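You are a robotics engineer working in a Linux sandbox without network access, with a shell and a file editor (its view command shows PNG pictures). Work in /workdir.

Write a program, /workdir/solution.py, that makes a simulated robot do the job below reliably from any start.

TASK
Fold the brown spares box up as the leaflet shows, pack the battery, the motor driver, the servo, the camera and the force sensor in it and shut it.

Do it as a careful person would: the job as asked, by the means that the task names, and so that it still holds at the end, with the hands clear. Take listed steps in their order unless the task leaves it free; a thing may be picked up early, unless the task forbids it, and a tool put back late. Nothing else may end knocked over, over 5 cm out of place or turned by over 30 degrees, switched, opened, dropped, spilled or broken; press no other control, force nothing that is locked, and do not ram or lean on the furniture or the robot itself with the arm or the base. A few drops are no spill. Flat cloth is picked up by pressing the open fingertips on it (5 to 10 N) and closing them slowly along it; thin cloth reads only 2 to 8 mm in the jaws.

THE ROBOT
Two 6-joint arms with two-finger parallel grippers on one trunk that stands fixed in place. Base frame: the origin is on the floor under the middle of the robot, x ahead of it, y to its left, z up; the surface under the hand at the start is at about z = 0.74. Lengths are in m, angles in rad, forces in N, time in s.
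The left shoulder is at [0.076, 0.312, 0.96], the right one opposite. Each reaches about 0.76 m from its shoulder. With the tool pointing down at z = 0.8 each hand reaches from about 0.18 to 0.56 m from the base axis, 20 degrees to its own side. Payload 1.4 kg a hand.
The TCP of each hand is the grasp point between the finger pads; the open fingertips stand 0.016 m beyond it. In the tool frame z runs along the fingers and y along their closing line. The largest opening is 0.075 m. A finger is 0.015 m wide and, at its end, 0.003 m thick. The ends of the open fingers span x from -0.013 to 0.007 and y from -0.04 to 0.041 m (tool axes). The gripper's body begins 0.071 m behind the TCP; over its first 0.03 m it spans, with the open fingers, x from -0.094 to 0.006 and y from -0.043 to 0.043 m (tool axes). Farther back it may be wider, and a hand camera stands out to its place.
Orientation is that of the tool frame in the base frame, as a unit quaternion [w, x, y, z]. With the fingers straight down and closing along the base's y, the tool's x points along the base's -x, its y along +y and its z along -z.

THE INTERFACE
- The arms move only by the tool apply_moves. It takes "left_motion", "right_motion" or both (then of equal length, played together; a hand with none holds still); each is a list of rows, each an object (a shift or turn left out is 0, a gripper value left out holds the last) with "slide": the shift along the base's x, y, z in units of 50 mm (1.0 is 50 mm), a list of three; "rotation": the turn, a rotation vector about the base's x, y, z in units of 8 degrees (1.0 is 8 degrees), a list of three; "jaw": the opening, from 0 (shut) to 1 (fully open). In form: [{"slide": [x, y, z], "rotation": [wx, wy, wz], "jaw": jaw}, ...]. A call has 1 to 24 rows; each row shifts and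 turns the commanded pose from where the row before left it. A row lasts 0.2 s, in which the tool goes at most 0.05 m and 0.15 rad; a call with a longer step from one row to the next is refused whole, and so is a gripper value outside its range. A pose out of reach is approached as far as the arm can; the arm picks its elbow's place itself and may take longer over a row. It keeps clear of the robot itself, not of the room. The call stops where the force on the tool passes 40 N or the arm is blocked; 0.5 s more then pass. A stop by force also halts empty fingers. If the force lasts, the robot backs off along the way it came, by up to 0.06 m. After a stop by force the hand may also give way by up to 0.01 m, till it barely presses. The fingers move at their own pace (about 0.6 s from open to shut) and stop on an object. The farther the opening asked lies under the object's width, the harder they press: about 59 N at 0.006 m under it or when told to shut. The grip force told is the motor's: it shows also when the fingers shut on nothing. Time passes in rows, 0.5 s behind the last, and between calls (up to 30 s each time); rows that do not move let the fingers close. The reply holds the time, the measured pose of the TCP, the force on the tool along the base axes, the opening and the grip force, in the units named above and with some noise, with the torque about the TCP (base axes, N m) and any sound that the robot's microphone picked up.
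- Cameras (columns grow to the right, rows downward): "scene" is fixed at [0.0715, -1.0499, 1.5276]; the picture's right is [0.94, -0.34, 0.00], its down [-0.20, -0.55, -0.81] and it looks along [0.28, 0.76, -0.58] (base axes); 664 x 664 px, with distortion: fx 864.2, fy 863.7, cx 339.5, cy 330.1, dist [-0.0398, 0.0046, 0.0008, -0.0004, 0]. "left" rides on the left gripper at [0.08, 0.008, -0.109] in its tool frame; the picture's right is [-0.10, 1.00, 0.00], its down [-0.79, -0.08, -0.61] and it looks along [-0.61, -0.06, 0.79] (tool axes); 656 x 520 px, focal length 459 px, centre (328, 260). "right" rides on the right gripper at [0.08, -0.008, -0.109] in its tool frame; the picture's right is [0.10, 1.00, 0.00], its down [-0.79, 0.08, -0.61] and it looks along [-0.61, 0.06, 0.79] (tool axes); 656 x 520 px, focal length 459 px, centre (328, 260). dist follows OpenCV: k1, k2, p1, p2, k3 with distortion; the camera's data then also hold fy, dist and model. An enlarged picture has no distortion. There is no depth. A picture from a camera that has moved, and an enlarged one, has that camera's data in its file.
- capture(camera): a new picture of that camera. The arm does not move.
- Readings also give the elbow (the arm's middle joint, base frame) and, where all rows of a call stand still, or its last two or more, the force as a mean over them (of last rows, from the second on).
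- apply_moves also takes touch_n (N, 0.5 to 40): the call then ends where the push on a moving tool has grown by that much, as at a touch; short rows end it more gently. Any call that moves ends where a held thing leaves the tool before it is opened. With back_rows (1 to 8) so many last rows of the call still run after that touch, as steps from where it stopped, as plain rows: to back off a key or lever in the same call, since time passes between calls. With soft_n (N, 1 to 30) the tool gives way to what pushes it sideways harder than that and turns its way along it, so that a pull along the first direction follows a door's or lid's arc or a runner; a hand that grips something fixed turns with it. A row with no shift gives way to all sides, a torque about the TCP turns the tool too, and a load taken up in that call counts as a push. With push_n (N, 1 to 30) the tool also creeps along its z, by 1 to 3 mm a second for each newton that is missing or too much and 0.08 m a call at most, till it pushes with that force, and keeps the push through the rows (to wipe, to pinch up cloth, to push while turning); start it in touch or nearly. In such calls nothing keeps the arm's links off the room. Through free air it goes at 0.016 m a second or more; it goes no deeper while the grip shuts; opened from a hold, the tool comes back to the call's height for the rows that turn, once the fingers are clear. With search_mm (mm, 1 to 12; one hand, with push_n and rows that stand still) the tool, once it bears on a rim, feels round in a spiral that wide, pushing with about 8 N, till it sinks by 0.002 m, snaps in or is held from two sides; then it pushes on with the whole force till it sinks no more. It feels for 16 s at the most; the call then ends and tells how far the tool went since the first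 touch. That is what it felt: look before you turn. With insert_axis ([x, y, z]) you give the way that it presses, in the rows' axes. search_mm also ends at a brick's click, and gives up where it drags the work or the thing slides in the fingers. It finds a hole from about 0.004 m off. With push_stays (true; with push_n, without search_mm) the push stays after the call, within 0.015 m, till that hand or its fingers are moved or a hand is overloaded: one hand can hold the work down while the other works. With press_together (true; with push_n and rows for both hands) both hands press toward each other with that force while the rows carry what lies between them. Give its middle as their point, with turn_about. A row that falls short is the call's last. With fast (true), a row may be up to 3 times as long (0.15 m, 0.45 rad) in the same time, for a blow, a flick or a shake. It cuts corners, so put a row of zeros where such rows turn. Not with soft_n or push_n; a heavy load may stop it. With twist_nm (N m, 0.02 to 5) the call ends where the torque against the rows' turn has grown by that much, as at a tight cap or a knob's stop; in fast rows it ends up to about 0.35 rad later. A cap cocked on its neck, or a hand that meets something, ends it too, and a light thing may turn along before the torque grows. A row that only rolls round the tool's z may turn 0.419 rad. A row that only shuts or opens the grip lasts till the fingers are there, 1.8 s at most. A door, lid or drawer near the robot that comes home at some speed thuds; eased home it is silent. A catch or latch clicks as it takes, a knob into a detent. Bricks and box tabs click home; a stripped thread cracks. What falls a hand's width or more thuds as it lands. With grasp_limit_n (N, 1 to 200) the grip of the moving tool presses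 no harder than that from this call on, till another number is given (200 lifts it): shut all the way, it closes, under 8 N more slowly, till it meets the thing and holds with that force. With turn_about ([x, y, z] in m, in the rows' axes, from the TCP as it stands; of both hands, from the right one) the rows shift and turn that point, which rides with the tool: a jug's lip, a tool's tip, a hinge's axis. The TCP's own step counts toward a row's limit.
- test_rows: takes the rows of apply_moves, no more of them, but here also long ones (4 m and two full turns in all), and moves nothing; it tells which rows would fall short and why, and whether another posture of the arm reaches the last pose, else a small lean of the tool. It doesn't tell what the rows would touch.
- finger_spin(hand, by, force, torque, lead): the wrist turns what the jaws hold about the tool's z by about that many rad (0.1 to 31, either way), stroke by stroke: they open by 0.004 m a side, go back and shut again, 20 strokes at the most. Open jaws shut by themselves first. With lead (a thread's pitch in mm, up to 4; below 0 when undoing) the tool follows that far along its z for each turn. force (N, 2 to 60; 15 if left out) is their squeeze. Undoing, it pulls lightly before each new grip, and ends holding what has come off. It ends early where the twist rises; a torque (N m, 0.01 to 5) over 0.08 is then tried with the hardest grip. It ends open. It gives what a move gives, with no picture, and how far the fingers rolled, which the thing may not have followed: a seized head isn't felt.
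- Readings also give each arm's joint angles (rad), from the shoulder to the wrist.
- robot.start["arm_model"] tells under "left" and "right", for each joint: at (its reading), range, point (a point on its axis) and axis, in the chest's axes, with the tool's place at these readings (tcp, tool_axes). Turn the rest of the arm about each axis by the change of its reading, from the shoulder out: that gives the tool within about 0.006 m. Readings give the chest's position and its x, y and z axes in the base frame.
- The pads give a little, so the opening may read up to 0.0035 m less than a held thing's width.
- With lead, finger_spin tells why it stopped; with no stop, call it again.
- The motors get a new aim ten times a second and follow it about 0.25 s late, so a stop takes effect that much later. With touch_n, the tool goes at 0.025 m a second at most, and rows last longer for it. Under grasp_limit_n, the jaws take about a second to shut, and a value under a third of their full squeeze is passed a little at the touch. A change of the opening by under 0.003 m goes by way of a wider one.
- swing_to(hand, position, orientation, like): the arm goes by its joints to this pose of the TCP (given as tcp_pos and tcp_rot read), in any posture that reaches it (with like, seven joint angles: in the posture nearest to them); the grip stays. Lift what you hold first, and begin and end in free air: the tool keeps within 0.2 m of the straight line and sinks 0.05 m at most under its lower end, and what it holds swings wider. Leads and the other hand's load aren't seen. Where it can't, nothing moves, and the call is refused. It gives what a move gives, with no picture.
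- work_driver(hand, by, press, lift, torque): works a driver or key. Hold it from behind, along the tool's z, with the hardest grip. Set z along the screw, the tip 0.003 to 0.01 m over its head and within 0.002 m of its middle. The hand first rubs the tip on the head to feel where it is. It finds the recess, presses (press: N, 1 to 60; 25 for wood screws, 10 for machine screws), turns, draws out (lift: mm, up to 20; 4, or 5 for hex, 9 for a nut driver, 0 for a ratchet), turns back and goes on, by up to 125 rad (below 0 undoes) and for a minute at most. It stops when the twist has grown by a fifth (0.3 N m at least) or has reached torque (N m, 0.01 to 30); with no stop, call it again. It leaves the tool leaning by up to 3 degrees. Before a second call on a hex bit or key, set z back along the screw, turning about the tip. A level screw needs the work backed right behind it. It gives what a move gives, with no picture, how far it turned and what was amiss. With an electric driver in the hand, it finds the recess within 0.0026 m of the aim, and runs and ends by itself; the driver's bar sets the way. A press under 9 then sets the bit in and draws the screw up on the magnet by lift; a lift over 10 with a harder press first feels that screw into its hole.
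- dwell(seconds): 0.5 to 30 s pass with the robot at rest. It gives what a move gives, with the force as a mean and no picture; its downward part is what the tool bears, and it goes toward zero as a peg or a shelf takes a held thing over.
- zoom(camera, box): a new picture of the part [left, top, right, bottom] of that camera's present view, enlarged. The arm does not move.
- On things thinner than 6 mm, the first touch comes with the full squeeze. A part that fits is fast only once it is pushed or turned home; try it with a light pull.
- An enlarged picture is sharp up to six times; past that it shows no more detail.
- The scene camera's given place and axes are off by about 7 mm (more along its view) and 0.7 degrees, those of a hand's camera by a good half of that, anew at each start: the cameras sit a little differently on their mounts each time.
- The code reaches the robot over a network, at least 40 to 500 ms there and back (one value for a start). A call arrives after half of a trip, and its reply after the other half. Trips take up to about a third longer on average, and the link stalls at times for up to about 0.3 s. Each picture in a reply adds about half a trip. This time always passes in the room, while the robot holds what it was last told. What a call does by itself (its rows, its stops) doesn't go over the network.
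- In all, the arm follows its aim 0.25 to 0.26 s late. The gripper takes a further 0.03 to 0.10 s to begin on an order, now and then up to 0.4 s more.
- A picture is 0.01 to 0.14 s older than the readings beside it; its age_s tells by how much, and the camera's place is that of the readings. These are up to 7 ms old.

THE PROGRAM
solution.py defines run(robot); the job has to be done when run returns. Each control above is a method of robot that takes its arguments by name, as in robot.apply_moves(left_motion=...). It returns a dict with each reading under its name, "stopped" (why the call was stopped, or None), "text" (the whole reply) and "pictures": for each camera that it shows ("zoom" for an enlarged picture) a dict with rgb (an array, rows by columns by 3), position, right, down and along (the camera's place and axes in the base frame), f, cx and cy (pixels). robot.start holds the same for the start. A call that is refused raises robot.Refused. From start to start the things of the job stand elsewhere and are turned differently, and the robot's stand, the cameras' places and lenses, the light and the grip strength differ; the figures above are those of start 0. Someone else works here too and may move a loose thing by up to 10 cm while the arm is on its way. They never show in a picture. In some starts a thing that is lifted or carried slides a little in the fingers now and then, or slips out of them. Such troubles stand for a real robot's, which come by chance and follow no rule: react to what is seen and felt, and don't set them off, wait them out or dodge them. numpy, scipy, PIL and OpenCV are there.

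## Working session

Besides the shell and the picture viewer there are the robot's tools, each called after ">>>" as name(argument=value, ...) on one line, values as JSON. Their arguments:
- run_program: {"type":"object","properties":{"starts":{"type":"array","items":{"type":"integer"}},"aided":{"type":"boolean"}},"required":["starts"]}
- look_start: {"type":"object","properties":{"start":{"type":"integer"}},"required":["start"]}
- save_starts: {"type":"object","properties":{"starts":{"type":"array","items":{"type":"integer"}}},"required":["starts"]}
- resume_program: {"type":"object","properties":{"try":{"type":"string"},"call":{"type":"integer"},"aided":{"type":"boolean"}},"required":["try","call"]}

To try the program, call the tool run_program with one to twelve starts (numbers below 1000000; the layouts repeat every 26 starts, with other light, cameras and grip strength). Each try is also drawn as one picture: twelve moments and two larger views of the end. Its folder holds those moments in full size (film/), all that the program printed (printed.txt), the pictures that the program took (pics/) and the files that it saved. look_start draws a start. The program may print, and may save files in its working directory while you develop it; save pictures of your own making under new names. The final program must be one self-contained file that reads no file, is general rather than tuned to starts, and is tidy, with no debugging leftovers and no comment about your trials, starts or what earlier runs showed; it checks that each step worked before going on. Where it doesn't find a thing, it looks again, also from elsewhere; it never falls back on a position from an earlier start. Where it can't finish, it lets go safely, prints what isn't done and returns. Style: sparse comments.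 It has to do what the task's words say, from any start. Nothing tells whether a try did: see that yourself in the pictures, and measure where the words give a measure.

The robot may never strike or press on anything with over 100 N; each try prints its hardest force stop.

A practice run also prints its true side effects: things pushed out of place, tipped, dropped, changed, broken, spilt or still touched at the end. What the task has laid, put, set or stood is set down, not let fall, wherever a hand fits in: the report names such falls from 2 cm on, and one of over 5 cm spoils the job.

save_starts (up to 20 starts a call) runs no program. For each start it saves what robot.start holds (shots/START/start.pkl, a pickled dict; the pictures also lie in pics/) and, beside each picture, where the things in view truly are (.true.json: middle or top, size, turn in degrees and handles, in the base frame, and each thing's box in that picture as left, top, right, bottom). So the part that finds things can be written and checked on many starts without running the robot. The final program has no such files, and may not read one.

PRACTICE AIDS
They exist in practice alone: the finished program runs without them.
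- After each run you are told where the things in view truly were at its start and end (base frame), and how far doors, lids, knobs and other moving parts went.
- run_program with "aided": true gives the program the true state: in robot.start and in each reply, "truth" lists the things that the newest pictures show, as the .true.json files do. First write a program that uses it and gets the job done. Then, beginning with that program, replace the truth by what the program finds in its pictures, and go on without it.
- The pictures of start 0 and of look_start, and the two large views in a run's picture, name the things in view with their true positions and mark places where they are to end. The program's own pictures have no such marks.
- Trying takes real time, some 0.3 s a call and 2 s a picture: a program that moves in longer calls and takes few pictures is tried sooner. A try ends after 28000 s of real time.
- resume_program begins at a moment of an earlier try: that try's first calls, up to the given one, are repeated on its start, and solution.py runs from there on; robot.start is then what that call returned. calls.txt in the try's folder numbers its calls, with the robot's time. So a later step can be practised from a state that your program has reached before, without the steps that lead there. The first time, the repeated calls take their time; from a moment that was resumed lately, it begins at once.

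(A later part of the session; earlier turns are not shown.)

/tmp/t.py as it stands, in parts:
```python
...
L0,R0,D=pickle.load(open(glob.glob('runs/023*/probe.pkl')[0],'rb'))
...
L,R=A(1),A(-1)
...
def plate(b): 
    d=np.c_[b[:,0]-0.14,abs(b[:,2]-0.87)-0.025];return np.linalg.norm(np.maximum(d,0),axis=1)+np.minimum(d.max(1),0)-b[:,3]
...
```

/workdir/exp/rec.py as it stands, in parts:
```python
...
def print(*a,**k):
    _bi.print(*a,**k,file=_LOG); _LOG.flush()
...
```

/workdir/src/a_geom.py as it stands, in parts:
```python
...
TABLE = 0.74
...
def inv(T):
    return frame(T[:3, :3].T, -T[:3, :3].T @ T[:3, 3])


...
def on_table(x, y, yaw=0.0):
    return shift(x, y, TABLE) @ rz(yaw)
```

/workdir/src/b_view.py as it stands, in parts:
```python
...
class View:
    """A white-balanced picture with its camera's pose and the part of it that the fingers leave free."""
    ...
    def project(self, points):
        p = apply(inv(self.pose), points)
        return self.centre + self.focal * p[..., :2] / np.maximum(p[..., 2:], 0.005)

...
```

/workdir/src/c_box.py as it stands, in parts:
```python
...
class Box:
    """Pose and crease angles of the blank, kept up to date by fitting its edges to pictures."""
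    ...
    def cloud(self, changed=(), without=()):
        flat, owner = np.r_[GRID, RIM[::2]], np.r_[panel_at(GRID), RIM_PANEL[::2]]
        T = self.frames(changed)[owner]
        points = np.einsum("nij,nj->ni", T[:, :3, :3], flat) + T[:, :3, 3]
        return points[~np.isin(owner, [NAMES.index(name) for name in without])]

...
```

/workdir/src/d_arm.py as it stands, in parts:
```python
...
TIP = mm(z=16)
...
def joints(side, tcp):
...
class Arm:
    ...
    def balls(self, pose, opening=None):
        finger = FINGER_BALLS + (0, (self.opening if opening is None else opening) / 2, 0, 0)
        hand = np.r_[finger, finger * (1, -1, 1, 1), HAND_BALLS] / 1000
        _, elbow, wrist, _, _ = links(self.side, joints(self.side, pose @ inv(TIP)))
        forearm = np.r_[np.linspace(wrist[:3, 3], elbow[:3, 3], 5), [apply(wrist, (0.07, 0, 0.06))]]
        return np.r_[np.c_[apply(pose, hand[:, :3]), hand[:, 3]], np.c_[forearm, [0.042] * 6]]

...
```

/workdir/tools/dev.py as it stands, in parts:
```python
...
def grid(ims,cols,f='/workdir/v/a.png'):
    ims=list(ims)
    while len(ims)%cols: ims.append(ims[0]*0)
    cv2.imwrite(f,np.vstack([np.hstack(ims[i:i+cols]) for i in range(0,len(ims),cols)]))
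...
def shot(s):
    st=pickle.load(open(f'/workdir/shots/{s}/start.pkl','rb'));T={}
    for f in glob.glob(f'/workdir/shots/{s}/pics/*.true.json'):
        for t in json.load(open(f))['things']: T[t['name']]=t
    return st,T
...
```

```bash
cd /workdir && cat src/c_box.py src/d_arm.py
```

```text
# The blank, in mm from the middle of its base, y toward the lid.

class Panel:
    def __init__(self, name, parent, hinge, facing, outline):
        self.name, self.parent = name, parent
        self.hinge = mm(*hinge) @ rz(facing)
        self.outline = np.array(outline, float)
        if cv2.contourArea(self.outline.astype(np.float32), oriented=True) < 0:
            self.outline = self.outline[::-1]
        self.width = ((self.outline - hinge) @ self.hinge[:2, 0]).max()


def symmetric(*half):
    return list(half) + [(-x, y) for x, y in half[::-1]]


def cut_blank():
    panels = [
        Panel("base", None, (0, 0), 0, symmetric((91.5, -86.5), (91.5, 86.5))),
        Panel("front wall", "base", (0, -86.5), -90, symmetric((93, -134.5), (93, -92), (91.5, -86.5))),
        Panel("wall top", "front wall", (0, -134.5), -90, symmetric((89, -141.4), (89, -134.5))),
        Panel("inner wall", "wall top", (0, -141.4), -90,
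              symmetric((33, -187.5), (35, -190.5), (67, -190.5), (68.5, -187.5), (86.3, -187.5), (89, -141.4))),
        Panel("back wall", "base", (0, 86.5), 90, symmetric((91.5, 86.5), (91.5, 134.5))),
        Panel("lid", "back wall", (0, 134.5), 90, symmetric((87.3, 134.5), (87.3, 297.7))),
        Panel("flap", "lid", (0, 297.7), 90, symmetric((82, 297.7), (70.5, 337.5))),
    ]
    for side, s in (("right", 1), ("left", -1)):
        for name, parent, (x, y), facing, outline in (
            ("side", "base", (91.5, 0), 90 - 90 * s, [(91.5, -83.3), (139.5, -83.3), (139.5, 83.3), (91.5, 83.3)]),
            ("front ear", f"{side} side", (116, -83.3), -90,
             [(95, -83.3), (95, -143.3), (128, -143.3), (137.6, -123.7), (137.6, -83.3)]),
            ("back ear", f"{side} side", (116, 83.3), 90,
             [(95, 83.3), (137.6, 83.3), (137.6, 119), (128, 138.5), (95, 138.5)]),
            ("wing", "lid", (87.3, 230), 90 - 90 * s,
             [(87.3, 141), (95, 142.3), (102, 147.5), (110, 157), (118, 168), (127, 185), (127, 275.5), (87.3, 291)]),
        ):
            panels.append(Panel(f"{side} {name}", parent, (s * x, y), facing, np.array(outline) * (s, 1)))
    return {panel.name: panel for panel in panels}


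PANELS = cut_blank()
NAMES = list(PANELS)
SLOTS = [np.array([(x, -82.6), (x, -77.6), (x + 37, -77.6), (x + 37, -82.6)]) for x in (-69, 32)]
SHEET_CORNER, SHEET_SCALE = np.array([-150, -200]), 4


def draw_sheet():
    sheet = np.full((550 * SHEET_SCALE, 300 * SHEET_SCALE), 255, np.uint8)
    for number, outline in [*enumerate(panel.outline for panel in PANELS.values()), *((255, slot) for slot in SLOTS)]:
        corners = np.round(((outline - SHEET_CORNER) * SHEET_SCALE - 0.5) * 8).astype(np.int32)
        cv2.fillPoly(sheet, [corners], number, shift=3)
    return sheet


SHEET = draw_sheet()


def panel_at(flat):
    cell = np.clip((flat[..., :2] * 1000 - SHEET_CORNER) * SHEET_SCALE, 0, np.array(SHEET.shape[::-1]) - 1).astype(int)
    return SHEET[cell[..., 1], cell[..., 0]]


def trace_rims():
    rows = []
    for number, outline in [*enumerate(panel.outline for panel in PANELS.values()), *((0, slot) for slot in SLOTS)]:
        for a, b in zip(outline, np.roll(outline, -1, axis=0)):
            count = int(np.linalg.norm(b - a) / 4.5)
            dx, dy = unit(b - a)
            rows += [(number, *(a + (b - a) * (i + 0.5) / count) / 1000, 0, dy, -dx, 0) for i in range(count)]
    rows = np.array(rows)
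    return rows[:, 0].astype(int), rows[:, 1:4], rows[:, 4:]


def chain(name):
    return chain(PANELS[name].parent) + [name] if PANELS[name].parent else []


RIM_PANEL, RIM, RIM_OUT = trace_rims()
RIM_CUT = panel_at(RIM + 0.0008 * RIM_OUT) == 255
CARRIES = np.array([[hinge in chain(name) for hinge in NAMES] for name in NAMES])
GRID = np.array([(x, y, 0) for x in range(-135, 136, 10) for y in range(-185, 336, 10)]) / 1000
GRID = GRID[panel_at(GRID) < 255]


class Box:
    """Pose and crease angles of the blank, kept up to date by fitting its edges to pictures."""

    def __init__(self, pose):
        self.pose = pose
        self.angle = dict.fromkeys(NAMES, 0.0)
        self.doubt = dict.fromkeys(NAMES, 0.1)

    def expect(self, name, angle, doubt):
        self.angle[name], self.doubt[name] = angle, doubt

    def frames(self, changed=()):
        angle = {**self.angle, **dict(changed)}
        frames = {None: self.pose @ shift(z=CARD / 2)}
        for name, panel in PANELS.items():
            frames[name] = frames[panel.parent] @ panel.hinge @ ry(-angle[name]) @ inv(panel.hinge)
        return np.array([frames[name] for name in NAMES])

    def frame(self, name, changed=()):
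        return self.frames(changed)[NAMES.index(name)]

    def hinge(self, name):
        """Frame on a crease: x toward the unfolded panel, z to the side that it folds to."""
        return self.frame(PANELS[name].parent) @ PANELS[name].hinge

    def cloud(self, changed=(), without=()):
        flat, owner = np.r_[GRID, RIM[::2]], np.r_[panel_at(GRID), RIM_PANEL[::2]]
        T = self.frames(changed)[owner]
        points = np.einsum("nij,nj->ni", T[:, :3, :3], flat) + T[:, :3, 3]
        return points[~np.isin(owner, [NAMES.index(name) for name in without])]

    def edges(self, view, changed=(), among=None):
        """Edge points that the view should show: panel, point, pixel, normal, width of the cut face, card behind."""
        frames, eye = self.frames(changed), view.pose[:3, 3]
        index = np.arange(len(RIM)) if among is None else np.flatnonzero(among[RIM_PANEL])
        owner, T = RIM_PANEL[index], frames[RIM_PANEL[index]]
        middle = np.einsum("nij,nj->ni", T[:, :3, :3], RIM[index]) + T[:, :3, 3]
        out, face = np.einsum("nij,nj->ni", T[:, :3, :3], RIM_OUT[index]), T[:, :3, 2]
        sight = unit(eye - middle)
        along = np.cross(face, out)
        across = unit(np.cross(along, sight))
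        across *= np.sign(dot(across, out))[:, None]
        lift = CARD / 2 * np.where(RIM_CUT[index, None], face * np.sign(dot(face, sight))[:, None], across)
        point = middle + lift
        uv = view.project(point)
        normal = unit((view.project(point + 0.001 * along) - uv)[:, ::-1] * (1, -1))
        normal *= np.sign(dot(normal, view.project(point + 0.001 * across) - uv))[:, None]
        band = np.maximum(dot(view.project(middle - lift) - uv, normal), 0) * RIM_CUT[index]
        beyond = middle + across * (np.abs(dot(lift, across)) + 0.001)[:, None]
        hidden, backed = np.zeros((2, len(index)), bool)
        for number, panel in enumerate(frames):
            source, targets = apply(inv(panel), eye), apply(inv(panel), [point, beyond])
            reach = source[2] / (source[2] - targets[..., 2:] + 1e-12)
            hit = (panel_at(source + reach * (targets - source)) == number) & (owner != number) & (reach[..., 0] > 0)
            hidden |= hit[0] & (reach[0, :, 0] < 1)
            backed |= hit[1]
        plain = ~backed | (band > 1.0)
        keep = ~hidden & plain & (np.abs(dot(face, sight)) > 0.04) & view.shows(uv) & view.shows(uv + normal * (band[:, None] + 3))
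        return [values[keep] for values in (owner, point, uv, normal, band, backed)]

    @staticmethod
    def contrast(view, uv, normal, band, backed, reach):
        """How much each place along each normal looks like the edge of card, with its dark cut face."""
        steps = np.arange(-reach, reach + 1)[None, :, None, None]
        beside = np.linspace(-6, 6, 5)[None, None, :, None] * (normal[:, ::-1] * (1, -1))[:, None, None]

        def warmth(offset):
            place = uv[:, None, None] + (steps + np.reshape(offset, (-1, 1, 1, 1))) * normal[:, None, None]
            return sample(view.warmth, place + beside).mean(2)

        inside = warmth(-1.5)
        drop = 0.6 * (inside - warmth(1.5)) + np.where(backed, -0.5, 0.4)[:, None] * (warmth(band - 1.5) - warmth(band + 1.5))
        shown = view.shows(uv[:, None] + steps[..., 0] * normal[:, None])
        return shown * drop / (np.maximum(inside, 0) + 15)

    def search_pose(self, view, spread, swing):
        sure = CARRIES @ np.array([self.doubt[name] for name in NAMES]) < 4
        _, point, _, normal, _, backed = self.edges(view, among=sure)
        if (~backed).sum() < 10:
            return
        card = blur(view.brown & view.free, 4) / (blur(view.free, 4) + 1e-3)
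        slope = np.dstack(np.gradient(card)[::-1]) * view.free[..., None]
        steps = np.arange(-int(spread / 0.003), int(spread / 0.003) + 1) * 0.003
        moves = np.array([(x, y, 0) for x in steps for y in steps])
        best = (0, self.pose)
        for yaw in np.arange(-int(swing / 1.5), int(swing / 1.5) + 1) * 1.5:
            turned = apply(self.pose @ rz(yaw) @ inv(self.pose), point[~backed])
            score = -dot(sample(slope, view.project(turned + moves[:, None])), normal[~backed]).sum(1)
            score *= 1 - 0.1 * dot(moves, moves) / spread ** 2 - 0.1 * (yaw / swing) ** 2
            if score.max() > best[0]:
                best = (score.max(), shift(*moves[score.argmax()]) @ self.pose @ rz(yaw))
        self.pose = best[1]

    def search_angle(self, view, name):
        tried = self.angle[name] + np.arange(-3 * self.doubt[name], 3 * self.doubt[name], 1.5)
        scores = []
        for angle in tried:
            _, _, *edge = self.edges(view, {name: angle}, CARRIES[:, NAMES.index(name)])
            seen = np.minimum(self.contrast(view, *edge, 3).max(1), 0.3) - 0.12 if len(edge[0]) else np.zeros(1)
            scores.append(seen.sum() - 0.05 * ((angle - self.angle[name]) / self.doubt[name]) ** 2)
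        self.angle[name] = tried[np.argmax(scores)]

    def fit(self, view, spread=0.02, swing=6, camera=(0.002, 0.4), reaches=(12, 8, 5, 4, 3, 3)):
        """Fits box and camera to the view. Returns, for each panel, how many edge points were due and found."""
        if spread > 0.004:
            self.search_pose(view, spread, swing)
        doubts = np.array([self.doubt[name] for name in NAMES])
        sigma = np.r_[[camera[0]] * 3, np.radians([camera[1]] * 3), spread, spread, np.radians(np.r_[swing, doubts])]
        moved = np.zeros(len(sigma))
        if doubts.max() > 2.5:
            self.refine(view, sigma, moved, reaches[:3], CARRIES @ doubts < 4)
            for name in NAMES:
                if self.doubt[name] > 2.5:
                    self.search_angle(view, name)
        due, found, view.covariance = self.refine(view, sigma, moved, reaches)
        for name, doubt in zip(NAMES, np.degrees(np.sqrt(np.diag(view.covariance)[9:]))):
            self.doubt[name] = min(self.doubt[name], max(doubt, 1.0))
        return due, found

    def refine(self, view, sigma, moved, reaches, among=None):
        due, found, weight = np.zeros(len(NAMES)), np.zeros(len(NAMES)), np.diag(sigma ** -2.0)
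        for reach in reaches:
            owner, point, uv, normal, band, backed = self.edges(view, among=among)
            if len(owner) < 8:
                break
            contrast = self.contrast(view, uv, normal, band, backed, reach + 1)
            steps = np.arange(-reach, reach + 1)
            peak = np.argmax(contrast[:, 1:-1] * (1 - 0.4 * (steps / reach) ** 2), axis=1)
            before, top, after = (contrast[np.arange(len(peak)), peak + i] for i in range(3))
            miss = steps[peak] + np.clip((after - before) / (2 * np.maximum(2 * top - before - after, 1e-3)), -1, 1)
            trust = 0.5 * np.clip(top / 0.15 - 0.7, 0, 1) / (1 + (miss / (0.45 * reach)) ** 2) ** 2
            pull = np.stack([dot(view.project(point + 1e-4 * axis) - uv, normal) for axis in np.eye(3)], axis=1) / 1e-4
            hinges = self.frames() @ np.array([panel.hinge for panel in PANELS.values()])
            folds = -dot(np.cross(point[:, None] - hinges[:, :3, 3], pull[:, None]), hinges[:, :3, 1]) * CARRIES[owner]
            J = np.c_[-pull, -np.cross(point - view.pose[:3, 3], pull),
                      pull[:, :2], np.cross(point - self.pose[:3, 3], pull)[:, 2], folds]
            weight = J.T @ (trust[:, None] * J) + np.diag(sigma ** -2.0)
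            step = np.linalg.solve(weight, J.T @ (trust * miss) - moved / sigma ** 2)
            moved += step
            view.pose = nudged(view.pose, step[:6])
            self.pose = shift(*step[6:8]) @ self.pose @ rz(np.degrees(step[8]))
            for name, change in zip(NAMES, np.degrees(step[9:])):
                self.angle[name] += change
            due = np.bincount(owner, minlength=len(NAMES))
            found = np.bincount(owner[(top > 0.13) & (np.abs(miss) < 2)], minlength=len(NAMES))
        return due, found, np.linalg.inv(weight)


def find_blank(views):
    """Rough pose of the flat blank from the brown in the views, and how well it fits."""
    cell, half = 0.005, 75
    ground = np.stack(np.meshgrid(np.arange(-0.2, 1.15, cell), np.arange(-0.8, 0.8, cell), [TABLE + CARD]), axis=-1)[:, :, 0]
    votes = np.zeros(ground.shape[:2], np.float32)
    for view in views:
        bare = ~view.brown & (view.level > 90)
        votes += sample((view.free * (view.brown - 0.6 * bare)).astype(np.float32), view.project(ground))
    votes = np.clip(votes, -0.8, 1)
    steps = np.arange(-half, half + 1) * cell
    patch = np.stack(np.meshgrid(steps, steps, [0]), axis=-1)[:, :, 0]
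    best = (-1, None)
    for yaw in range(-180, 180, 3):
        shape = (panel_at(apply(rz(-yaw), patch)) < 255).astype(np.float32)
        _, score, _, (column, row) = cv2.minMaxLoc(cv2.matchTemplate(votes, shape / shape.sum(), cv2.TM_CCORR))
        if score > best[0]:
            best = (score, on_table(*ground[row + half, column + half, :2], yaw))
    return best


# The arms. Poses are those of the fingertips' middle, with the tool's axes.

DOWN = ry(180)
TIP = mm(z=16)
LOW = np.array([-148, -88, 4, -88, -88, -118])
HIGH = np.array([148, 118, 175, 88, 88, 118])
STIFFNESS = np.array([250, 230, 190, 19, 19, 11])
SAG = np.array([0.04, 0.1, 0.3])
# Spread of the errors: joint zeros, shoulder place, camera place and turn, sag.
SPREAD = np.r_[[2.0] * 6, [0.008] * 3, [0.004] * 3, [0.008] * 3, 0.7 * SAG]
# Balls (x, y, z, radius) that cover a finger and the rest of the hand.
FINGER_BALLS = np.array([(1, 1, -4, 4), (-2, 2, -18, 8), (-9, 5, -42, 14), (-20, 9, -70, 22)])
HAND_BALLS = np.array([(-20, 25, -105, 25), (-20, -25, -105, 25), (-68, 25, -105, 25), (-68, -25, -105, 25),
                       (-44, 0, -145, 33), (-44, 0, -185, 38), (40, 0, -130, 10), (88, 0, -135, 18)])


class Stopped(Failed):
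    pass


def links(side, q):
    shoulder = shift(0.06, 0.3 * side, 0.96) @ rz(q[0]) @ shift(0.02) @ ry(q[1])
    elbow = shoulder @ shift(z=0.264) @ ry(q[2] - 90)
    wrist = elbow @ shift(0.245, 0, 0.06) @ ry(q[3])
    cross = wrist @ shift(0.074) @ rz(-q[4])
    return np.array([shoulder, elbow, wrist, cross, cross @ rx(q[5]) @ shift(0.1663, 0, -0.044) @ ry(90)])


def joints(side, tcp):
    w = apply(tcp, (-0.044, 0, -0.1663)) - (0.06, 0.3 * side, 0.96)
    q0 = atand(w[1], w[0])
    local = rz(-q0) @ tcp
    z = local[:3, 2]
    pitch, q4 = atand(-z[2], z[0]), -atand(z[1], np.hypot(z[0], z[2]))
    y = (rz(q4) @ ry(-pitch) @ local)[:3, 1]
    r, h = np.hypot(w[0], w[1]) - 0.02 - 0.074 * cosd(pitch), w[2] + 0.074 * sind(pitch)
    a, b, d = 0.264, np.hypot(0.245, 0.06), np.hypot(r, h)
    q1 = atand(r, h) - np.degrees(np.arccos(np.clip((a * a + d * d - b * b) / (2 * a * d), -1, 1)))
    bend = np.degrees(np.arccos(np.clip((d * d - a * a - b * b) / (2 * a * b), -1, 1)))
    q2 = bend + atand(0.06, 0.245) - 1000 * max(0, d - a - b + 0.005)
    return np.array([q0, q1, q2, pitch - q1 - q2 + 90, q4, atand(y[2], y[1])])


def sag_torques(side, q):
    r = links(side, np.r_[0, q[1:]])[:, 0, 3]
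    places = np.array([(r[0] + r[1]) / 2, (r[1] + r[2]) / 2, r[3] + 0.45 * (r[3] - r[2])])
    return np.array([np.array([12.8, 8.8, 13.9])[i:] @ (places[i:] - r[i]) for i in range(3)])


def apart(balls, others):
    distance = np.linalg.norm(balls[:, None, :3] - others[None, :, :3], axis=2)
    return (distance - balls[:, None, 3] - others[None, :, 3]).min()


class Arm:
    def __init__(self, rig, name):
        self.rig, self.name, self.side = rig, name, 1 if name == "left" else -1
        self.errors, self.bias = np.zeros(len(SPREAD)), np.zeros(3)
        self.mount = inv(self.read()) @ View(rig.robot.start["pictures"][name]).pose
        self.opening = self.width
        self.restart()

    def restart(self):
        self.sent, self.goal, self.push, self.rows = self.read(), self.pose, np.zeros(3), []

    def read(self):
        w, *v = self.rig.readings[f"{self.name}_tcp_rot"]
        return frame(expm(unit(v) * 2 * np.arctan2(np.linalg.norm(v), w)), self.rig.readings[f"{self.name}_tcp_pos"])

    @property
    def pose(self):
        return shift(*self.bias) @ self.true(self.read(), self.errors)

    @property
    def width(self):
        return self.rig.readings[f"{self.name}_grip_width"] * 1000

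    @property
    def force(self):
        return np.array(self.rig.readings[f"{self.name}_ft_force"])

    def drift(self, q, errors):
        return errors[:6] + np.r_[0, (SAG + errors[15:]) * sag_torques(self.side, q), 0, 0]

    def true(self, tcp, errors):
        q = joints(self.side, tcp)
        return shift(*errors[6:9]) @ links(self.side, q + self.drift(q, errors))[-1] @ TIP

    def camera(self, errors):
        return inv(TIP) @ nudged(self.mount, errors[9:15])

    def posture(self, pose):
        q = joints(self.side, shift(*-self.errors[6:9] - self.bias) @ pose @ inv(TIP))
        return q - self.drift(q, self.errors)

    def placed(self, q):
        return shift(*self.errors[6:9] + self.bias) @ links(self.side, q + self.drift(q, self.errors))[-1] @ TIP

    def slack(self, pose):
        q = self.posture(pose)
        return min((q - LOW).min(), (HIGH - q).min())

    def balls(self, pose, opening=None):
        finger = FINGER_BALLS + (0, (self.opening if opening is None else opening) / 2, 0, 0)
        hand = np.r_[finger, finger * (1, -1, 1, 1), HAND_BALLS] / 1000
        _, elbow, wrist, _, _ = links(self.side, joints(self.side, pose @ inv(TIP)))
        forearm = np.r_[np.linspace(wrist[:3, 3], elbow[:3, 3], 5), [apply(wrist, (0.07, 0, 0.06))]]
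        return np.r_[np.c_[apply(pose, hand[:, :3]), hand[:, 3]], np.c_[forearm, [0.042] * 6]]

    def order(self, pose, push):
        """The command that takes the tip to the pose and makes the soft joints push there."""
        q = self.posture(pose)
        if push.any():
            tips = np.array([(links(self.side, q + step)[-1] @ TIP)[:3, 3] for step in np.r_[[[0] * 6], np.eye(6) / 100]])
            q = q + np.degrees((tips[1:] - tips[0]) / np.radians(0.01) @ push / STIFFNESS)
        return links(self.side, np.clip(q, LOW, HIGH))[-1]

    def to(self, *poses, speed=0.17, push=(0, 0, 0)):
        """Queues an eased motion through the poses; the push (N) builds up on the way to the first."""
        poses = [self.goal, *poses]
        pushes = np.r_[[self.push], np.broadcast_to(push, (len(poses) - 1, 3))]
        steps = np.array([gap(a, b) for a, b in zip(poses, poses[1:])])
        changes = [steps[:, :3] / speed, steps[:, 3:] / 0.66, np.diff(pushes, axis=0) / 60]
        times = np.r_[0, np.cumsum(np.linalg.norm(changes, axis=2).max(0) + 1e-6)]
        pace = np.convolve(np.ones(int(np.ceil(times[-1] / ROW))), np.ones(1 + int(speed / 0.05)))
        for place in np.interp(np.cumsum(pace) / pace.sum() * times[-1], times, np.arange(len(poses))):
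            i = min(int(place), len(steps) - 1)
            s = place - i
            self.rows.append((nudged(poses[i], s * steps[i]), (1 - s) * pushes[i] + s * pushes[i + 1], self.opening))
        self.goal, self.push = poses[-1], pushes[-1]
        return self

    def press(self, newtons):
        return self.to(self.goal, speed=0.05, push=(0, 0, -newtons))

    def jaw(self, opening, rows=0):
        self.opening = float(np.clip(opening, 0, 75))
        return self.wait(rows)

    def wait(self, rows):
        self.rows += [(self.goal, self.push, self.opening)] * rows
        return self

    def go(self, **options):
        self.rig.play(**options)
        return self

    def take(self, count):
        rows = []
        for pose, push, opening in self.rows[:count]:
            step = gap(self.sent, self.order(pose, push))
            step /= max(1, np.linalg.norm(step[:3]) / 0.049, np.linalg.norm(step[3:]) / 0.148)
            self.sent = nudged(self.sent, step)
            rows.append({"slide": (step[:3] / 0.05).tolist(), "rotation": (np.degrees(step[3:]) / 8).tolist(), "jaw": opening / 75})
        del self.rows[:count]
        return rows

    def view(self):
        view = View(self.rig.robot.capture(camera=self.name)["pictures"][self.name])
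        view.arm, view.tcp, view.opening = self, view.pose @ inv(self.mount), self.width
        self.aim(view)
        return view

    def aim(self, view):
        tip = self.true(view.tcp, self.errors)
        view.pose = tip @ self.camera(self.errors)
        view.hide_hand(tip, view.opening)

    def trust(self, view):
        """Takes over where the fitted view says the tip is."""
        bias = gap(self.true(view.tcp, self.errors), view.pose @ inv(self.camera(self.errors)))[:3]
        self.goal, self.bias = shift(*bias - self.bias) @ self.goal, bias

    def tip_pixels(self, view, errors):
        tips = apply(inv(self.camera(errors)), [(0.006, s * (view.opening / 2000 + 0.0012), 0) for s in (-1, 1)])
        return view.centre + view.focal * tips[:, :2] / tips[:, 2:]


class Rig:
    def __init__(self, robot):
        self.robot, self.readings, self.heard = robot, dict(robot.start), ""
        self.left, self.right = self.arms = Arm(self, "left"), Arm(self, "right")

    def other(self, arm):
        return self.left if arm is self.right else self.right

    def note(self, reply):
        self.readings.update(reply)
        self.heard += reply["text"]

    def play(self, **options):
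        arms = [arm for arm in self.arms if arm.rows]
        length = max((len(arm.rows) for arm in arms), default=0)
        for arm in arms:
            arm.wait(length - len(arm.rows))
        calls = -(-length // 24)
        for _ in range(calls):
            reply = self.robot.apply_moves(**{f"{arm.name}_motion": arm.take(-(-length // calls)) for arm in arms}, **options)
            self.note(reply)
            short = [arm for arm in arms if f"{arm.name} hand out of reach" in reply["text"]]
            if reply["stopped"] or short:
                for arm in arms:
                    arm.restart()
                raise Stopped(reply["stopped"] or f"the {short[0].name} arm fell short")

    def rest(self, seconds):
        self.note(self.robot.dwell(seconds=seconds))

    def calibrate(self, groups):
        """Fits the arms' errors to groups of (box pose, fitted views) and returns the corrected box poses."""
        size = len(SPREAD)
        noise = np.diag(np.r_[[0.0006] * 3, [0.002] * 3] ** 2)
        whiten = {view: np.linalg.inv(np.linalg.cholesky(view.covariance[:6, :6] + noise)) for _, views in groups for view in views}

        def corrected(x):
            return [shift(*move[:2] / 20) @ pose @ rz(10 * move[2]) for (pose, _), move in zip(groups, x[2 * size:].reshape(-1, 3))]

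        def misses(x):
            errors = dict(zip(self.arms, x[:2 * size].reshape(2, -1) * SPREAD))
            result = []
            for (_, views), pose in zip(groups, corrected(x)):
                for view in views:
                    arm = view.arm
                    camera = arm.true(view.tcp, errors[arm]) @ arm.camera(errors[arm])
                    result += [*whiten[view] @ gap(camera, pose @ view.in_box)]
                    for seen, due in zip(view.tips, arm.tip_pixels(view, errors[arm])):
                        result += [] if seen is None else [*(seen - due) / 0.7]
            return np.r_[x, 2.5 * np.arcsinh(np.array(result) / 2.5)]

        guess = np.r_[self.left.errors / SPREAD, self.right.errors / SPREAD, np.zeros(3 * len(groups))]
        x = least_squares(misses, guess, method="lm", ftol=1e-3).x
        for arm, errors in zip(self.arms, x[:2 * size].reshape(2, -1) * SPREAD):
            arm.errors, arm.bias = errors, np.zeros(3)
            arm.goal = arm.true(arm.sent, errors)
        return corrected(x)
```

```bash
cd /workdir && cat exp/rec.py exp/p1.py /tmp/t.py tools/dev.py tools/util.py tools/show.sh mk py
```

```text
import pickle as _pk, builtins as _bi, traceback as _tb
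np.set_printoptions(precision=2,suppress=True,linewidth=200)
_LOG=open('log.txt','w')
def print(*a,**k):
    _bi.print(*a,**k,file=_LOG); _LOG.flush()
def _f(v): return ','.join(f'{x:.0f}' for x in v)
def _tn(n): return n[17:].replace('lid wing','wing').replace('lid flap','flap')
def _ab(n): return n if ' ' not in n else ''.join(w[0] for w in n.split())
class Rec:
    def __init__(s,robot):
        s._r=robot; s.start=robot.start; s.Refused=robot.Refused; s.log=[]; s.n=0; s.ang={}; s.shown={}; s.box=None; s._add('start',{},robot.start)
    def _add(s,name,kw,r):
        d={k:v for k,v in r.items() if k!='pictures'}
        d['pictures']={c:{k:v for k,v in p.items() if k!='rgb'} for c,p in r.get('pictures',{}).items()}
        s.log.append((name,kw,d)); s.reply=r
        for t in r.get('truth',[]):
            if 'now' in t and t['name'].startswith('brown'): s.ang[_tn(t['name'])]=t['now']
            if t['name']=='brown spares box': s.box=t
        if name in('apply_moves','dwell'):
            ex=[l for l in r['text'].split('\n') if not l.startswith(('left_','right_','chest','t:','left joints','right joints','stops so far'))]
            if ex: print('   !!',s.n,ex)
    def news(s):
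        o=[f"box {_f(np.r_[np.array(s.box['centre'][:2])*1e3,s.box['yaw']])}"+(f"/tilt{s.box['tilt']}" if s.box['tilt'] else '')] if s.box else []
        for k,v in s.ang.items():
            if abs(v-s.shown.get(k,0))>0.9: s.shown[k]=v;o.append(f'{_ab(k)}={v:.0f}')
        return ' '.join(o)
    def __getattr__(s,name):
        f=getattr(s._r,name)
        def g(**kw):
            r=f(**kw); s.n+=1; s._add(name,kw,r); return r
        return g
_play=Rig.play
def _p(s,**k):
    arms=[a for a in s.arms if a.rows]
    try: _play(s,**k)
    finally:
        B=inv(_BOX[0].pose) if _BOX else np.eye(4)
        print(f"#{s.robot.n} t{s.readings['t']:.0f}",*[f"{a.name[0]} {_f((B@a.goal)[:3,3]*1e3)} d {_f((B@a.pose-B@a.goal)[:3,3]*1e3)} F {_f(B[:3,:3]@a.force)} w{a.width:.1f}"+(f' LIM{a.slack(a.goal):.0f}' if a.slack(a.goal)<0 else '') for a in arms],'|',s.robot.news())
Rig.play=_p
_BOX=[];_ROB=[]
_fit=Box.fit
def _ft(s,view,*a,**k):
    un=[n for n in NAMES if s.doubt[n]>2.5]; p0=view.pose
    due,found=_fit(s,view,*a,**k);_BOX[:]=[s];R=_ROB[0]
    if 'camera' not in k: print(f"  #{R.n} fit {found.sum():.0f}/{due.sum():.0f} box {_f(s.pose[:2,3]*1e3)},{heading(s.pose):.1f} cam {_f(gap(p0,view.pose)*1e3)}",*[f"{_ab(n)}={s.angle[n]:.0f}~{s.doubt[n]:.0f}"+(f"({R.ang[n]:.0f})" if n in R.ang else '') for n in NAMES if n in un or abs(s.angle[n]-R.ang.get(n,s.angle[n]))>3])
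    return due,found
Box.fit=_ft
_run=run
def run(robot):
    R=Rec(robot);_ROB[:]=[R]
    try: _run(R)
    except Exception:
        print(_tb.format_exc())
    finally: _pk.dump(R.log,open('log.pkl','wb'))
def run(robot):
    import pickle
    g=Rig(robot);L,R=g.left,g.right
    L.to(on_table(0.33,0.2)@mm(z=120)@DOWN);R.to(on_table(0.33,-0.2)@mm(z=200)@DOWN,on_table(0.33,-0.2)@mm(z=120)@DOWN).go()
    rng=np.random.default_rng(0);D=[]
    def row(a,T):
        s=gap(a.sent,T@inv(TIP));return [{"slide":(s[:3]/0.05).tolist(),"rotation":(np.degrees(s[3:])/8).tolist()}]
    def rnd(a,x,y):
        while 1:
            T=on_table(rng.uniform(*x),rng.uniform(*y))@mm(z=rng.uniform(0,130))@rx(rng.uniform(-30,30))@ry(rng.uniform(-40,30))@rz(rng.uniform(-140,140))@DOWN
            if min(a.slack(blend(a.goal,T,s)) for s in(.3,.6,1))>4: return T
    for i in range(110):
        T=rnd(R,(0.14,0.3),(-0.3,0.1));r=robot.test_rows(right_motion=row(R,T));D.append((L.goal,T,r['text']))
    while len(D)<260:
        A,B=rnd(L,(0.3,0.45),(-0.02,0.15)),rnd(R,(0.3,0.45),(-0.15,0.02))
        if -0.02<apart(L.balls(A),R.balls(B))<0.07 and min(L.balls(A)[:16,0].min(),R.balls(B)[:16,0].min())>0.23:
            r=robot.test_rows(left_motion=row(L,A),right_motion=row(R,B));D.append((A,B,r['text']))
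    pickle.dump((L.goal,R.goal,D),open('probe.pkl','wb'))
from dev import *
L0,R0,D=pickle.load(open(glob.glob('runs/023*/probe.pkl')[0],'rb'))
class A(Arm):
    def __init__(s,side): s.side=side;s.opening=75
L,R=A(1),A(-1)
for d in D[:2]+D[-2:]: print(d[2][:330])
def plate(b): 
    d=np.c_[b[:,0]-0.14,abs(b[:,2]-0.87)-0.025];return np.linalg.norm(np.maximum(d,0),axis=1)+np.minimum(d.max(1),0)-b[:,3]
print(' '.join(f"{d*1e3:.0f}{'X' if x else ''}/{i}" for d,i,x in sorted((plate(R.balls(b)).min(),plate(R.balls(b)).argmin(),'meet' in t) for a,b,t in D[:110])))
print(' '.join(f"{d*1e3:.0f}{'X' if x else ''}" for d,x in sorted((apart(L.balls(a),R.balls(b)),'meet' in t) for a,b,t in D[110:])))
import sys; sys.path.insert(0,'/workdir/tools')
from util import *
exec(''.join(open(f).read() for f in sorted(glob.glob('/workdir/src/[a-z]_*.py'))))
def overlay(box,view,scale=1.0):
    im=cv2.resize(np.clip(view.rgb*np.where(view.free,1.15,0.7)[...,None],0,255).astype(np.uint8)[:,:,::-1],None,fx=scale,fy=scale).copy()
    o,p,uv,n,band,backed=box.edges(view)
    if len(o):
        c=box.contrast(view,uv,n,band,backed,2).max(1)
        for q,k,b in zip(uv,c,backed): cv2.circle(im,tuple(((q*scale-.5)*8).astype(int)),10,((0,255,0) if not b else (255,200,0)) if k>0.13 else (0,0,255),-1,cv2.LINE_AA,3)
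    return im
def grid(ims,cols,f='/workdir/v/a.png'):
    ims=list(ims)
    while len(ims)%cols: ims.append(ims[0]*0)
    cv2.imwrite(f,np.vstack([np.hstack(ims[i:i+cols]) for i in range(0,len(ims),cols)]))
def tname(n): return n[17:].replace('lid wing','wing').replace('lid flap','flap')
def shot(s):
    st=pickle.load(open(f'/workdir/shots/{s}/start.pkl','rb'));T={}
    for f in glob.glob(f'/workdir/shots/{s}/pics/*.true.json'):
        for t in json.load(open(f))['things']: T[t['name']]=t
    return st,T
def readpose(r,h):
    w=list(r[h+'_tcp_rot']);return frame(Rot.from_quat(w[1:]+w[:1]).as_matrix(),r[h+'_tcp_pos'])
import numpy as np, cv2, json, pickle, glob, os
from scipy.spatial.transform import Rotation as Rot
np.set_printoptions(precision=4,suppress=True,linewidth=200)
def loadpic(f):
    p=json.load(open(f.replace('.png','.json'))); p['rgb']=cv2.imread(f)[:,:,::-1].copy()
    for k in('position','right','down','along'): p[k]=np.array(p[k])
    return p
def proj0(p,X):
    X=X-p['position']; z=X@p['along']
    return np.stack([p['cx']+p['f']*(X@p['right'])/z,p['cy']+p.get('fy',p['f'])*(X@p['down'])/z],-1)
def rundir(n): return glob.glob(f'/workdir/runs/{int(n):03d}_*')[0]
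def loadrun(n):
    d=rundir(n); log=pickle.load(open(d+'/log.pkl','rb'))
    files=[f for f in sorted(glob.glob(d+'/pics/*.png'),key=lambda f:int(os.path.basename(f).split('_')[0]))]
    n0=len(log[0][2]['pictures'])
    for f in files[:n0]:
        c=f.split('_')[-1][:-4]
        log[0][2]['pictures'][c]['file']=f
    k=n0
    for name,kw,r in log[1:]:
        for c in r['pictures']:
            if k<len(files): r['pictures'][c]['file']=files[k]
            k+=1
    return log
def withrgb(p):
    p=dict(p); p['rgb']=cv2.imread(p['file'])[:,:,::-1].copy(); return p
#!/bin/bash
# show.sh [run] [cols] [width]: log + montage of the pictures of a run
d=$(ls -d runs/* | tail -1); [ -n "$1" ] && [ "$1" != "-" ] && d=$(ls -d runs/$(printf %03d $1)_*)
cut -c1-230 $d/log.txt
python3 tools/mont.py v/a.png ${2:-4} ${3:-450} $(ls $d/pics/*.png | grep -v /000_)
#!/bin/bash
cat src/[a-y]_*.py exp/$1.py exp/rec.py > solution.py; python3 -m py_compile solution.py
#!/bin/bash
PYTHONPATH=$PYTHONPATH:/workdir/tools python3 "${@:--}"
```

```bash
cd /workdir && sed -i 's/self.opening = self.width$/self.opening = min(75.0, self.width)/' src/d_arm.py && ./mk p1 && sed -i 's/023/024/' /tmp/t.py
```

```text
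(no output)
```

>>> run_program(starts=[7], aided=true)

```text
start 7: the program ran to its end; ended at 24 s after 261 calls; force stops 0; side effects: none; picture: runs/024_start7/film.png
truly, at the start (base frame, m): brown spares box middle [0.429, -0.003, 0.741], turned 4.0 degrees; battery middle [0.605, 0.455, 0.749], turned 95.0 degrees; brown spares box inside top [0.428, -0.001, 0.743], turned 4.0 degrees; motor driver middle [0.534, 0.351, 0.749], turned -92.0 degrees; servo middle [0.293, -0.195, 0.75], turned -96.0 degrees; camera middle [0.519, -0.249, 0.75], turned -110.0 degrees; force sensor middle [0.336, 0.433, 0.749], turned -4.0 degrees; brown spares box left lid wing middle [0.309, 0.209, 0.741], turned to 0.0 degrees (shut 90.0, open 0.0); brown spares box lid middle [0.415, 0.213, 0.741], turned to 0.0 degrees (shut 90.0, open 0.0); brown spares box left back ear middle [0.306, 0.099, 0.741], turned to 0.0 degrees (shut 90.0, open 0.0); brown spares box lid flap middle [0.408, 0.313, 0.741], turned to 0.0 degrees (shut 90.0, open 0.0); brown spares box back wall middle [0.421, 0.107, 0.741], turned to -0.0 degrees (shut 90.0, open 0.0); brown spares box right lid wing middle [0.52, 0.223, 0.741], turned to 0.0 degrees (shut 90.0, open 0.0); brown spares box left side middle [0.313, -0.011, 0.741], turned to 0.0 degrees (shut 90.0, open 0.0); brown spares box right back ear middle [0.537, 0.114, 0.741], turned to 0.0 degrees (shut 90.0, open 0.0); top tool chest drawer middle [0.611, -0.7, 0.872], slid to 0.0 (shut 0.0, open 0.375)
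truly, at the end (base frame, m): brown spares box middle [0.429, -0.003, 0.741], turned 4.0 degrees; battery middle [0.605, 0.455, 0.749], turned 95.0 degrees; brown spares box inside top [0.428, -0.001, 0.743], turned 4.0 degrees; motor driver middle [0.534, 0.351, 0.749], turned -92.0 degrees; servo middle [0.293, -0.195, 0.75], turned -96.0 degrees; camera middle [0.519, -0.249, 0.75], turned -110.0 degrees; force sensor middle [0.336, 0.433, 0.749], turned -4.0 degrees; brown spares box left lid wing middle [0.309, 0.209, 0.741], turned to 0.0 degrees (shut 90.0, open 0.0); brown spares box left front ear middle [0.321, -0.123, 0.741], turned to -0.0 degrees (shut 90.0, open 0.0); brown spares box lid middle [0.415, 0.213, 0.741], turned to 0.0 degrees (shut 90.0, open 0.0); brown spares box left back ear middle [0.306, 0.099, 0.741], turned to 0.0 degrees (shut 90.0, open 0.0); brown spares box inner wall middle [0.439, -0.168, 0.741], turned to 0.0 degrees (shut 90.0, open 0.0); brown spares box wall top middle [0.437, -0.141, 0.741], turned to -0.0 degrees (shut 90.0, open 0.0); brown spares box front wall middle [0.436, -0.114, 0.741], turned to -0.0 degrees (shut 90.0, open 0.0); brown spares box back wall middle [0.421, 0.107, 0.741], turned to -0.0 degrees (shut 90.0, open 0.0); brown spares box lid flap middle [0.408, 0.313, 0.741], turned to 0.0 degrees (shut 90.0, open 0.0)
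truly, parts that move: brown spares box left lid wing turns from 90 (shut) to 0 (open) degrees: 0 at the start, 0 to 0 on the way, 0 at the end; brown spares box lid turns from 90 (shut) to 0 (open) degrees: 0 at the start, 0 to 0 on the way, 0 at the end; brown spares box left back ear turns from 90 (shut) to 0 (open) degrees: 0 at the start, 0 to 0 on the way, 0 at the end; brown spares box lid flap turns from 90 (shut) to 0 (open) degrees: 0 at the start, 0 to 0 on the way, 0 at the end; brown spares box back wall turns from 90 (shut) to 0 (open) degrees: -0 at the start, -0 to -0 on the way, -0 at the end; brown spares box right lid wing turns from 90 (shut) to 0 (open) degrees: 0 at the start, 0 to 0 on the way, 0 at the end; brown spares box left side turns from 90 (shut) to 0 (open) degrees: 0 at the start, 0 to 0 on the way, 0 at the end; brown spares box right back ear turns from 90 (shut) to 0 (open) degrees: 0 at the start, 0 to 0 on the way, 0 at the end
```

View /workdir/start0/pics/000_scene.png

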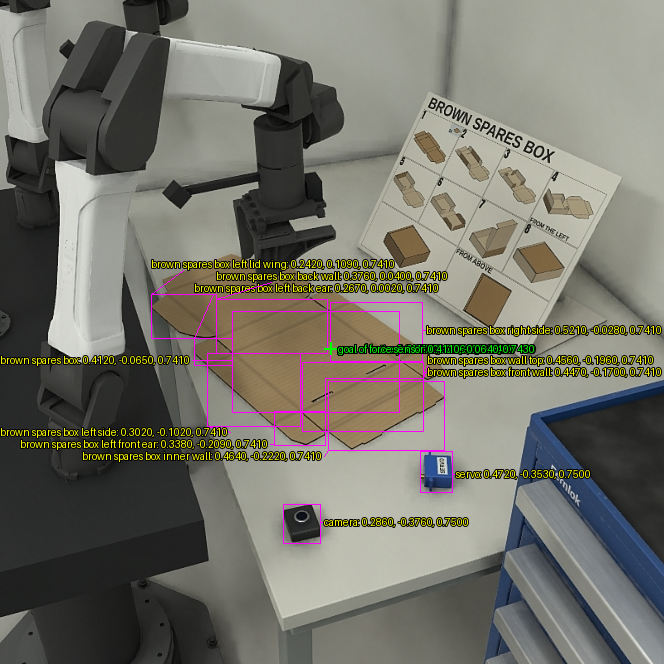

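```bash
cd /workdir && cat runs/024*/log.txt; ./py /tmp/t.py
```

```text
#1 t3 l 330,200,860 d -3,1,2 F -0,0,1 w75.2 r 330,-200,860 d -4,-0,0 F 0,0,1 w74.9 | box 429,-3,4
every row is in reach
every row is in reach
every row is in reach
every row is in reach
-49X/12 -47X/10 -44X/10 -44X/21 -43X/3 -39X/8 -37X/10 -34X/12 -32X/10 -31X/2 -30X/15 -30X/5 -30X/15 -28X/6 -27X/15 -27X/2 -23X/9 -23X/7 -23/15 -21X/2 -19/15 -18X/7 -17X/1 -16X/15 -15X/3 -13/3 -10X/15 -10X/15 -7X/10 -6X/10 -6X/15 -3X/10 -3X/15 -1/15 -0/3 1/3 2/15 3X/4 3/15 4/15 6X/1 7/10 8X/0 10X/7 10X/0 11/15 12X/3 13/0 13/13 13X/6 14X/4 14X/15 18/15 19X/0 19X/3 21/13 21/15 22/7 25X/3 25X/15 29/7 31/3 31X/10 32/15 32/3 32/15 36/15 38/3 39/6 41/15 42/15 44/15 49/15 50/7 50/15 55/7 57/3 59/15 61/15 63/10 65/3 66/3 69/1 74/15 75/1 78/4 78/3 81/7 81/3 82/7 82/0 82/7 84/0 85/3 86/4 86/6 87/15 90/15 91/15 98/7 101/4 104X/3 105/0 108/7 109X/2 110/2 120X/10 121/15 121/15 130/4
-20X -20 -20 -20X -19X -18X -18 -18 -18X -17X -17X -16 -16X -15 -15X -14X -13X -13X -13X -12 -11 -11 -10X -10X -9 -9X -8 -8X -8 -7 -7X -6X -6X -5 -5X -4 -4 -4 -4X -3X -3 -2 -2 -2 -2 -1X -0 1 4 4 4 4 4 4 5 5X 5 6 6 6 7 7 9 11 11 11 11 12 13 14 14 14 14 15 15 15X 15 17 17 17 17 18 19 19 19 20X 21 22 22 22 22 22X 22 23 24 24 24 24 25 25 26 26 27 29 29 29 29 31 31 31 31 32 33 33 33 35 35 35 35 36 37 38 39 42 44 44 45 49 50 51 52 52 52 53 53 53 53 54 54 55 56 58 62 63 68 69 69 69 69 70
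```

```bash
cd /workdir && cat >> /tmp/t.py <<'E'
print()
for a,b,t in D[:110]:
    B=R.balls(b);d=plate(B)
    if 'meet' in t and d.min()>0: print(int(d.min()*1e3),(B[d.argmin()]*1e3).astype(int),(b[:3,3]*1e3).astype(int),joints(-1,b@inv(TIP)).astype(int),t[:150])
import itertools
res=[]
Bs=[R.balls(b) for a,b,t in D[:110]];Y=np.array(['meet' in t for a,b,t in D[:110]])
for x0 in np.arange(0.12,0.2,0.005):
  for z0 in np.arange(0.7,0.9,0.02):
    for z1 in np.arange(0.84,1.0,0.02):
        def pl(b):
            d=np.c_[b[:,0]-x0,abs(b[:,2]-(z0+z1)/2)-(z1-z0)/2];return (np.linalg.norm(np.maximum(d,0),axis=1)+np.minimum(d.max(1),0)-b[:,3]).min()
        P=np.array([pl(b)<0 for b in Bs]);res.append(((P!=Y).sum(),(Y&~P).sum(),x0,z0,z1))
print(np.array(sorted(res)[:8]))
E
./py /tmp/t.py | tail -n +8
```

```text
119 [284  77 869  25] [288  87 741] [ 50  56  74  52 -35 -84] right hand would fall short: row 1 (row 1: the arm would meet the other arm; short by 0.008 m and 0.07 rad; no clear posture reaches the last pose fro
31 [196 111 871  25] [268  69 774] [ 68  43  89  41   7 -52] right hand would fall short: row 1 (row 1: the arm would meet the robot's body; short by 0.014 m and 0.105 rad; no clear posture reaches the last pose
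7 [151 118 852   4] [169  85 844] [ 64  49  66  72 -14  34] right hand would fall short: row 1 (row 1: the arm would meet the robot's body; short by 0.038 m and 0.07 rad; no clear posture reaches the last pose 
11 [171 -81 832  22] [207 -65 755] [ 48  16 141   7 -22 -40] right hand would fall short: row 1 (row 1: the arm would meet the robot's body; short by 0.02 m and 0.157 rad; no clear posture reaches the last pose 
109 [263  64 837  14] [276  28 790] [ 51  59  59  73 -12   0] right hand would fall short: row 1 (row 1: the arm would meet the other arm; short by 0.018 m and 0.07 rad; no clear posture reaches the last pose fro
10 [152   7 838   4] [176 -21 830] [ 57  51  75  83 -14  10] right hand would fall short: row 1 (row 1: the arm would meet the robot's body; short by 0.027 m and 0.105 rad; no clear posture reaches the last pose
19 [181 -13 872  22] [197 -69 808] [ 58  28 109  52   0   9] right hand would fall short: row 1 (row 1: the arm would meet the robot's body; short by 0.008 m and 0.035 rad; no clear posture reaches the last pose
9 [171 -81 856  22] [184  -7 813] [ 55   3 146   5  -5  84] right hand would fall short: row 1 (row 1: the arm would meet the robot's body; short by 0.028 m and 0.07 rad; no clear posture reaches the last pose 
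13 [ 157 -218  843    4] [ 189 -207  824] [ 24   9 132  61   3  91] right hand would fall short: row 1 (row 1: the arm would meet the robot's body; short by 0.012 m and 0.105 rad; no clear posture reaches the last pose
3 [ 147 -208  868    4] [ 153 -170  860] [ 31   7 129  62 -10  41] right hand would fall short: row 1 (row 1: the arm would meet the robot's body; short by 0.009 m and 0.017 rad; no clear posture reaches the last pose
14 [157 141 817  18] [276  55 749] [65 63 59 75 29 93] right hand would fall short: row 1 (row 1: the arm would meet the other arm; short by 0.071 m and 0.175 rad; no clear posture reaches the last pose fr
24 [171  67 924  18] [232  18 783] [55 52 75 71  0 63] right hand would fall short: row 1 (row 1: the arm would meet the other arm; short by 0.011 m and 0.017 rad; no clear posture reaches the last pose fr
18 [ 162 -231  854    4] [ 163 -265  835] [ -5   9 137  57 -17 -16] right hand would fall short: row 1 (row 1: the arm would meet the robot's body; short by 0.013 m and 0.035 rad; no clear posture reaches the last pose
13 [ 165 -324  903   14] [ 196 -295  860] [ 15 -43 155  50  19  44] right hand would fall short: row 1 (row 1: the arm would meet the robot's body; short by 0.004 m and 0.017 rad; another posture of the arm reaches the
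104 [266  94 877  22] [283  43 809] [55 62 48 80 -4 -2] right hand would fall short: row 1 (row 1: the arm would meet the other arm; short by 0.04 m and 0.157 rad; no clear posture reaches the last pose fro
24 [185  74 833  22] [224  41 763] [ 65  46  87  48   0 -10] right hand would fall short: row 1 (row 1: the arm would meet the robot's body; short by 0.004 m and 0.017 rad; no clear posture reaches the last pose
5 [ 153 -215  863    8] [ 152 -257  851] [ 27 -20 148  56   7  26] right hand would fall short: row 1 (row 1: the arm would meet the robot's body; short by 0.034 m and 0.035 rad; no clear posture reaches the last pose
[[7.    7.    0.165 0.7   0.86 ]
 [7.    7.    0.165 0.72  0.86 ]
 [7.    7.    0.165 0.74  0.86 ]
 [7.    7.    0.165 0.76  0.86 ]
 [7.    7.    0.165 0.78  0.86 ]
 [7.    7.    0.165 0.8   0.86 ]
 [8.    8.    0.165 0.82  0.86 ]
 [9.    6.    0.17  0.7   0.86 ]]
```

```bash
cd /workdir && cat > /tmp/t.py <<'E'
from dev import *
ims=[]
for s in range(1,13):
    st,T=shot(s);v=View(st['pictures']['scene']);b=T['brown spares box'];B=on_table(*b['centre'][:2],b['yaw'])
    im=np.clip(v.rgb,0,255).astype(np.uint8)[:,:,::-1].copy()
    c=Box(B).cloud();x=c[:,0].max()+0.03;y=(c[:,1].min()+c[:,1].max())/2
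    for yy in (-0.2,0,0.2):
        p=v.project([(x,y+yy,TABLE),(x+0.1,y+yy,TABLE)]).astype(int);cv2.line(im,tuple(p[0]),tuple(p[1]),(0,0,255),1)
    p=v.project([(x,y-0.2,TABLE),(x,y+0.2,TABLE)]).astype(int);cv2.line(im,tuple(p[0]),tuple(p[1]),(0,0,255),1)
    cv2.putText(im,str(s),(10,40),0,1.2,(0,255,255),2)
    ims.append(cv2.resize(im,(480,480),interpolation=cv2.INTER_AREA))
grid(ims,4)
E
./py /tmp/t.py
```

```text
(no output)
```

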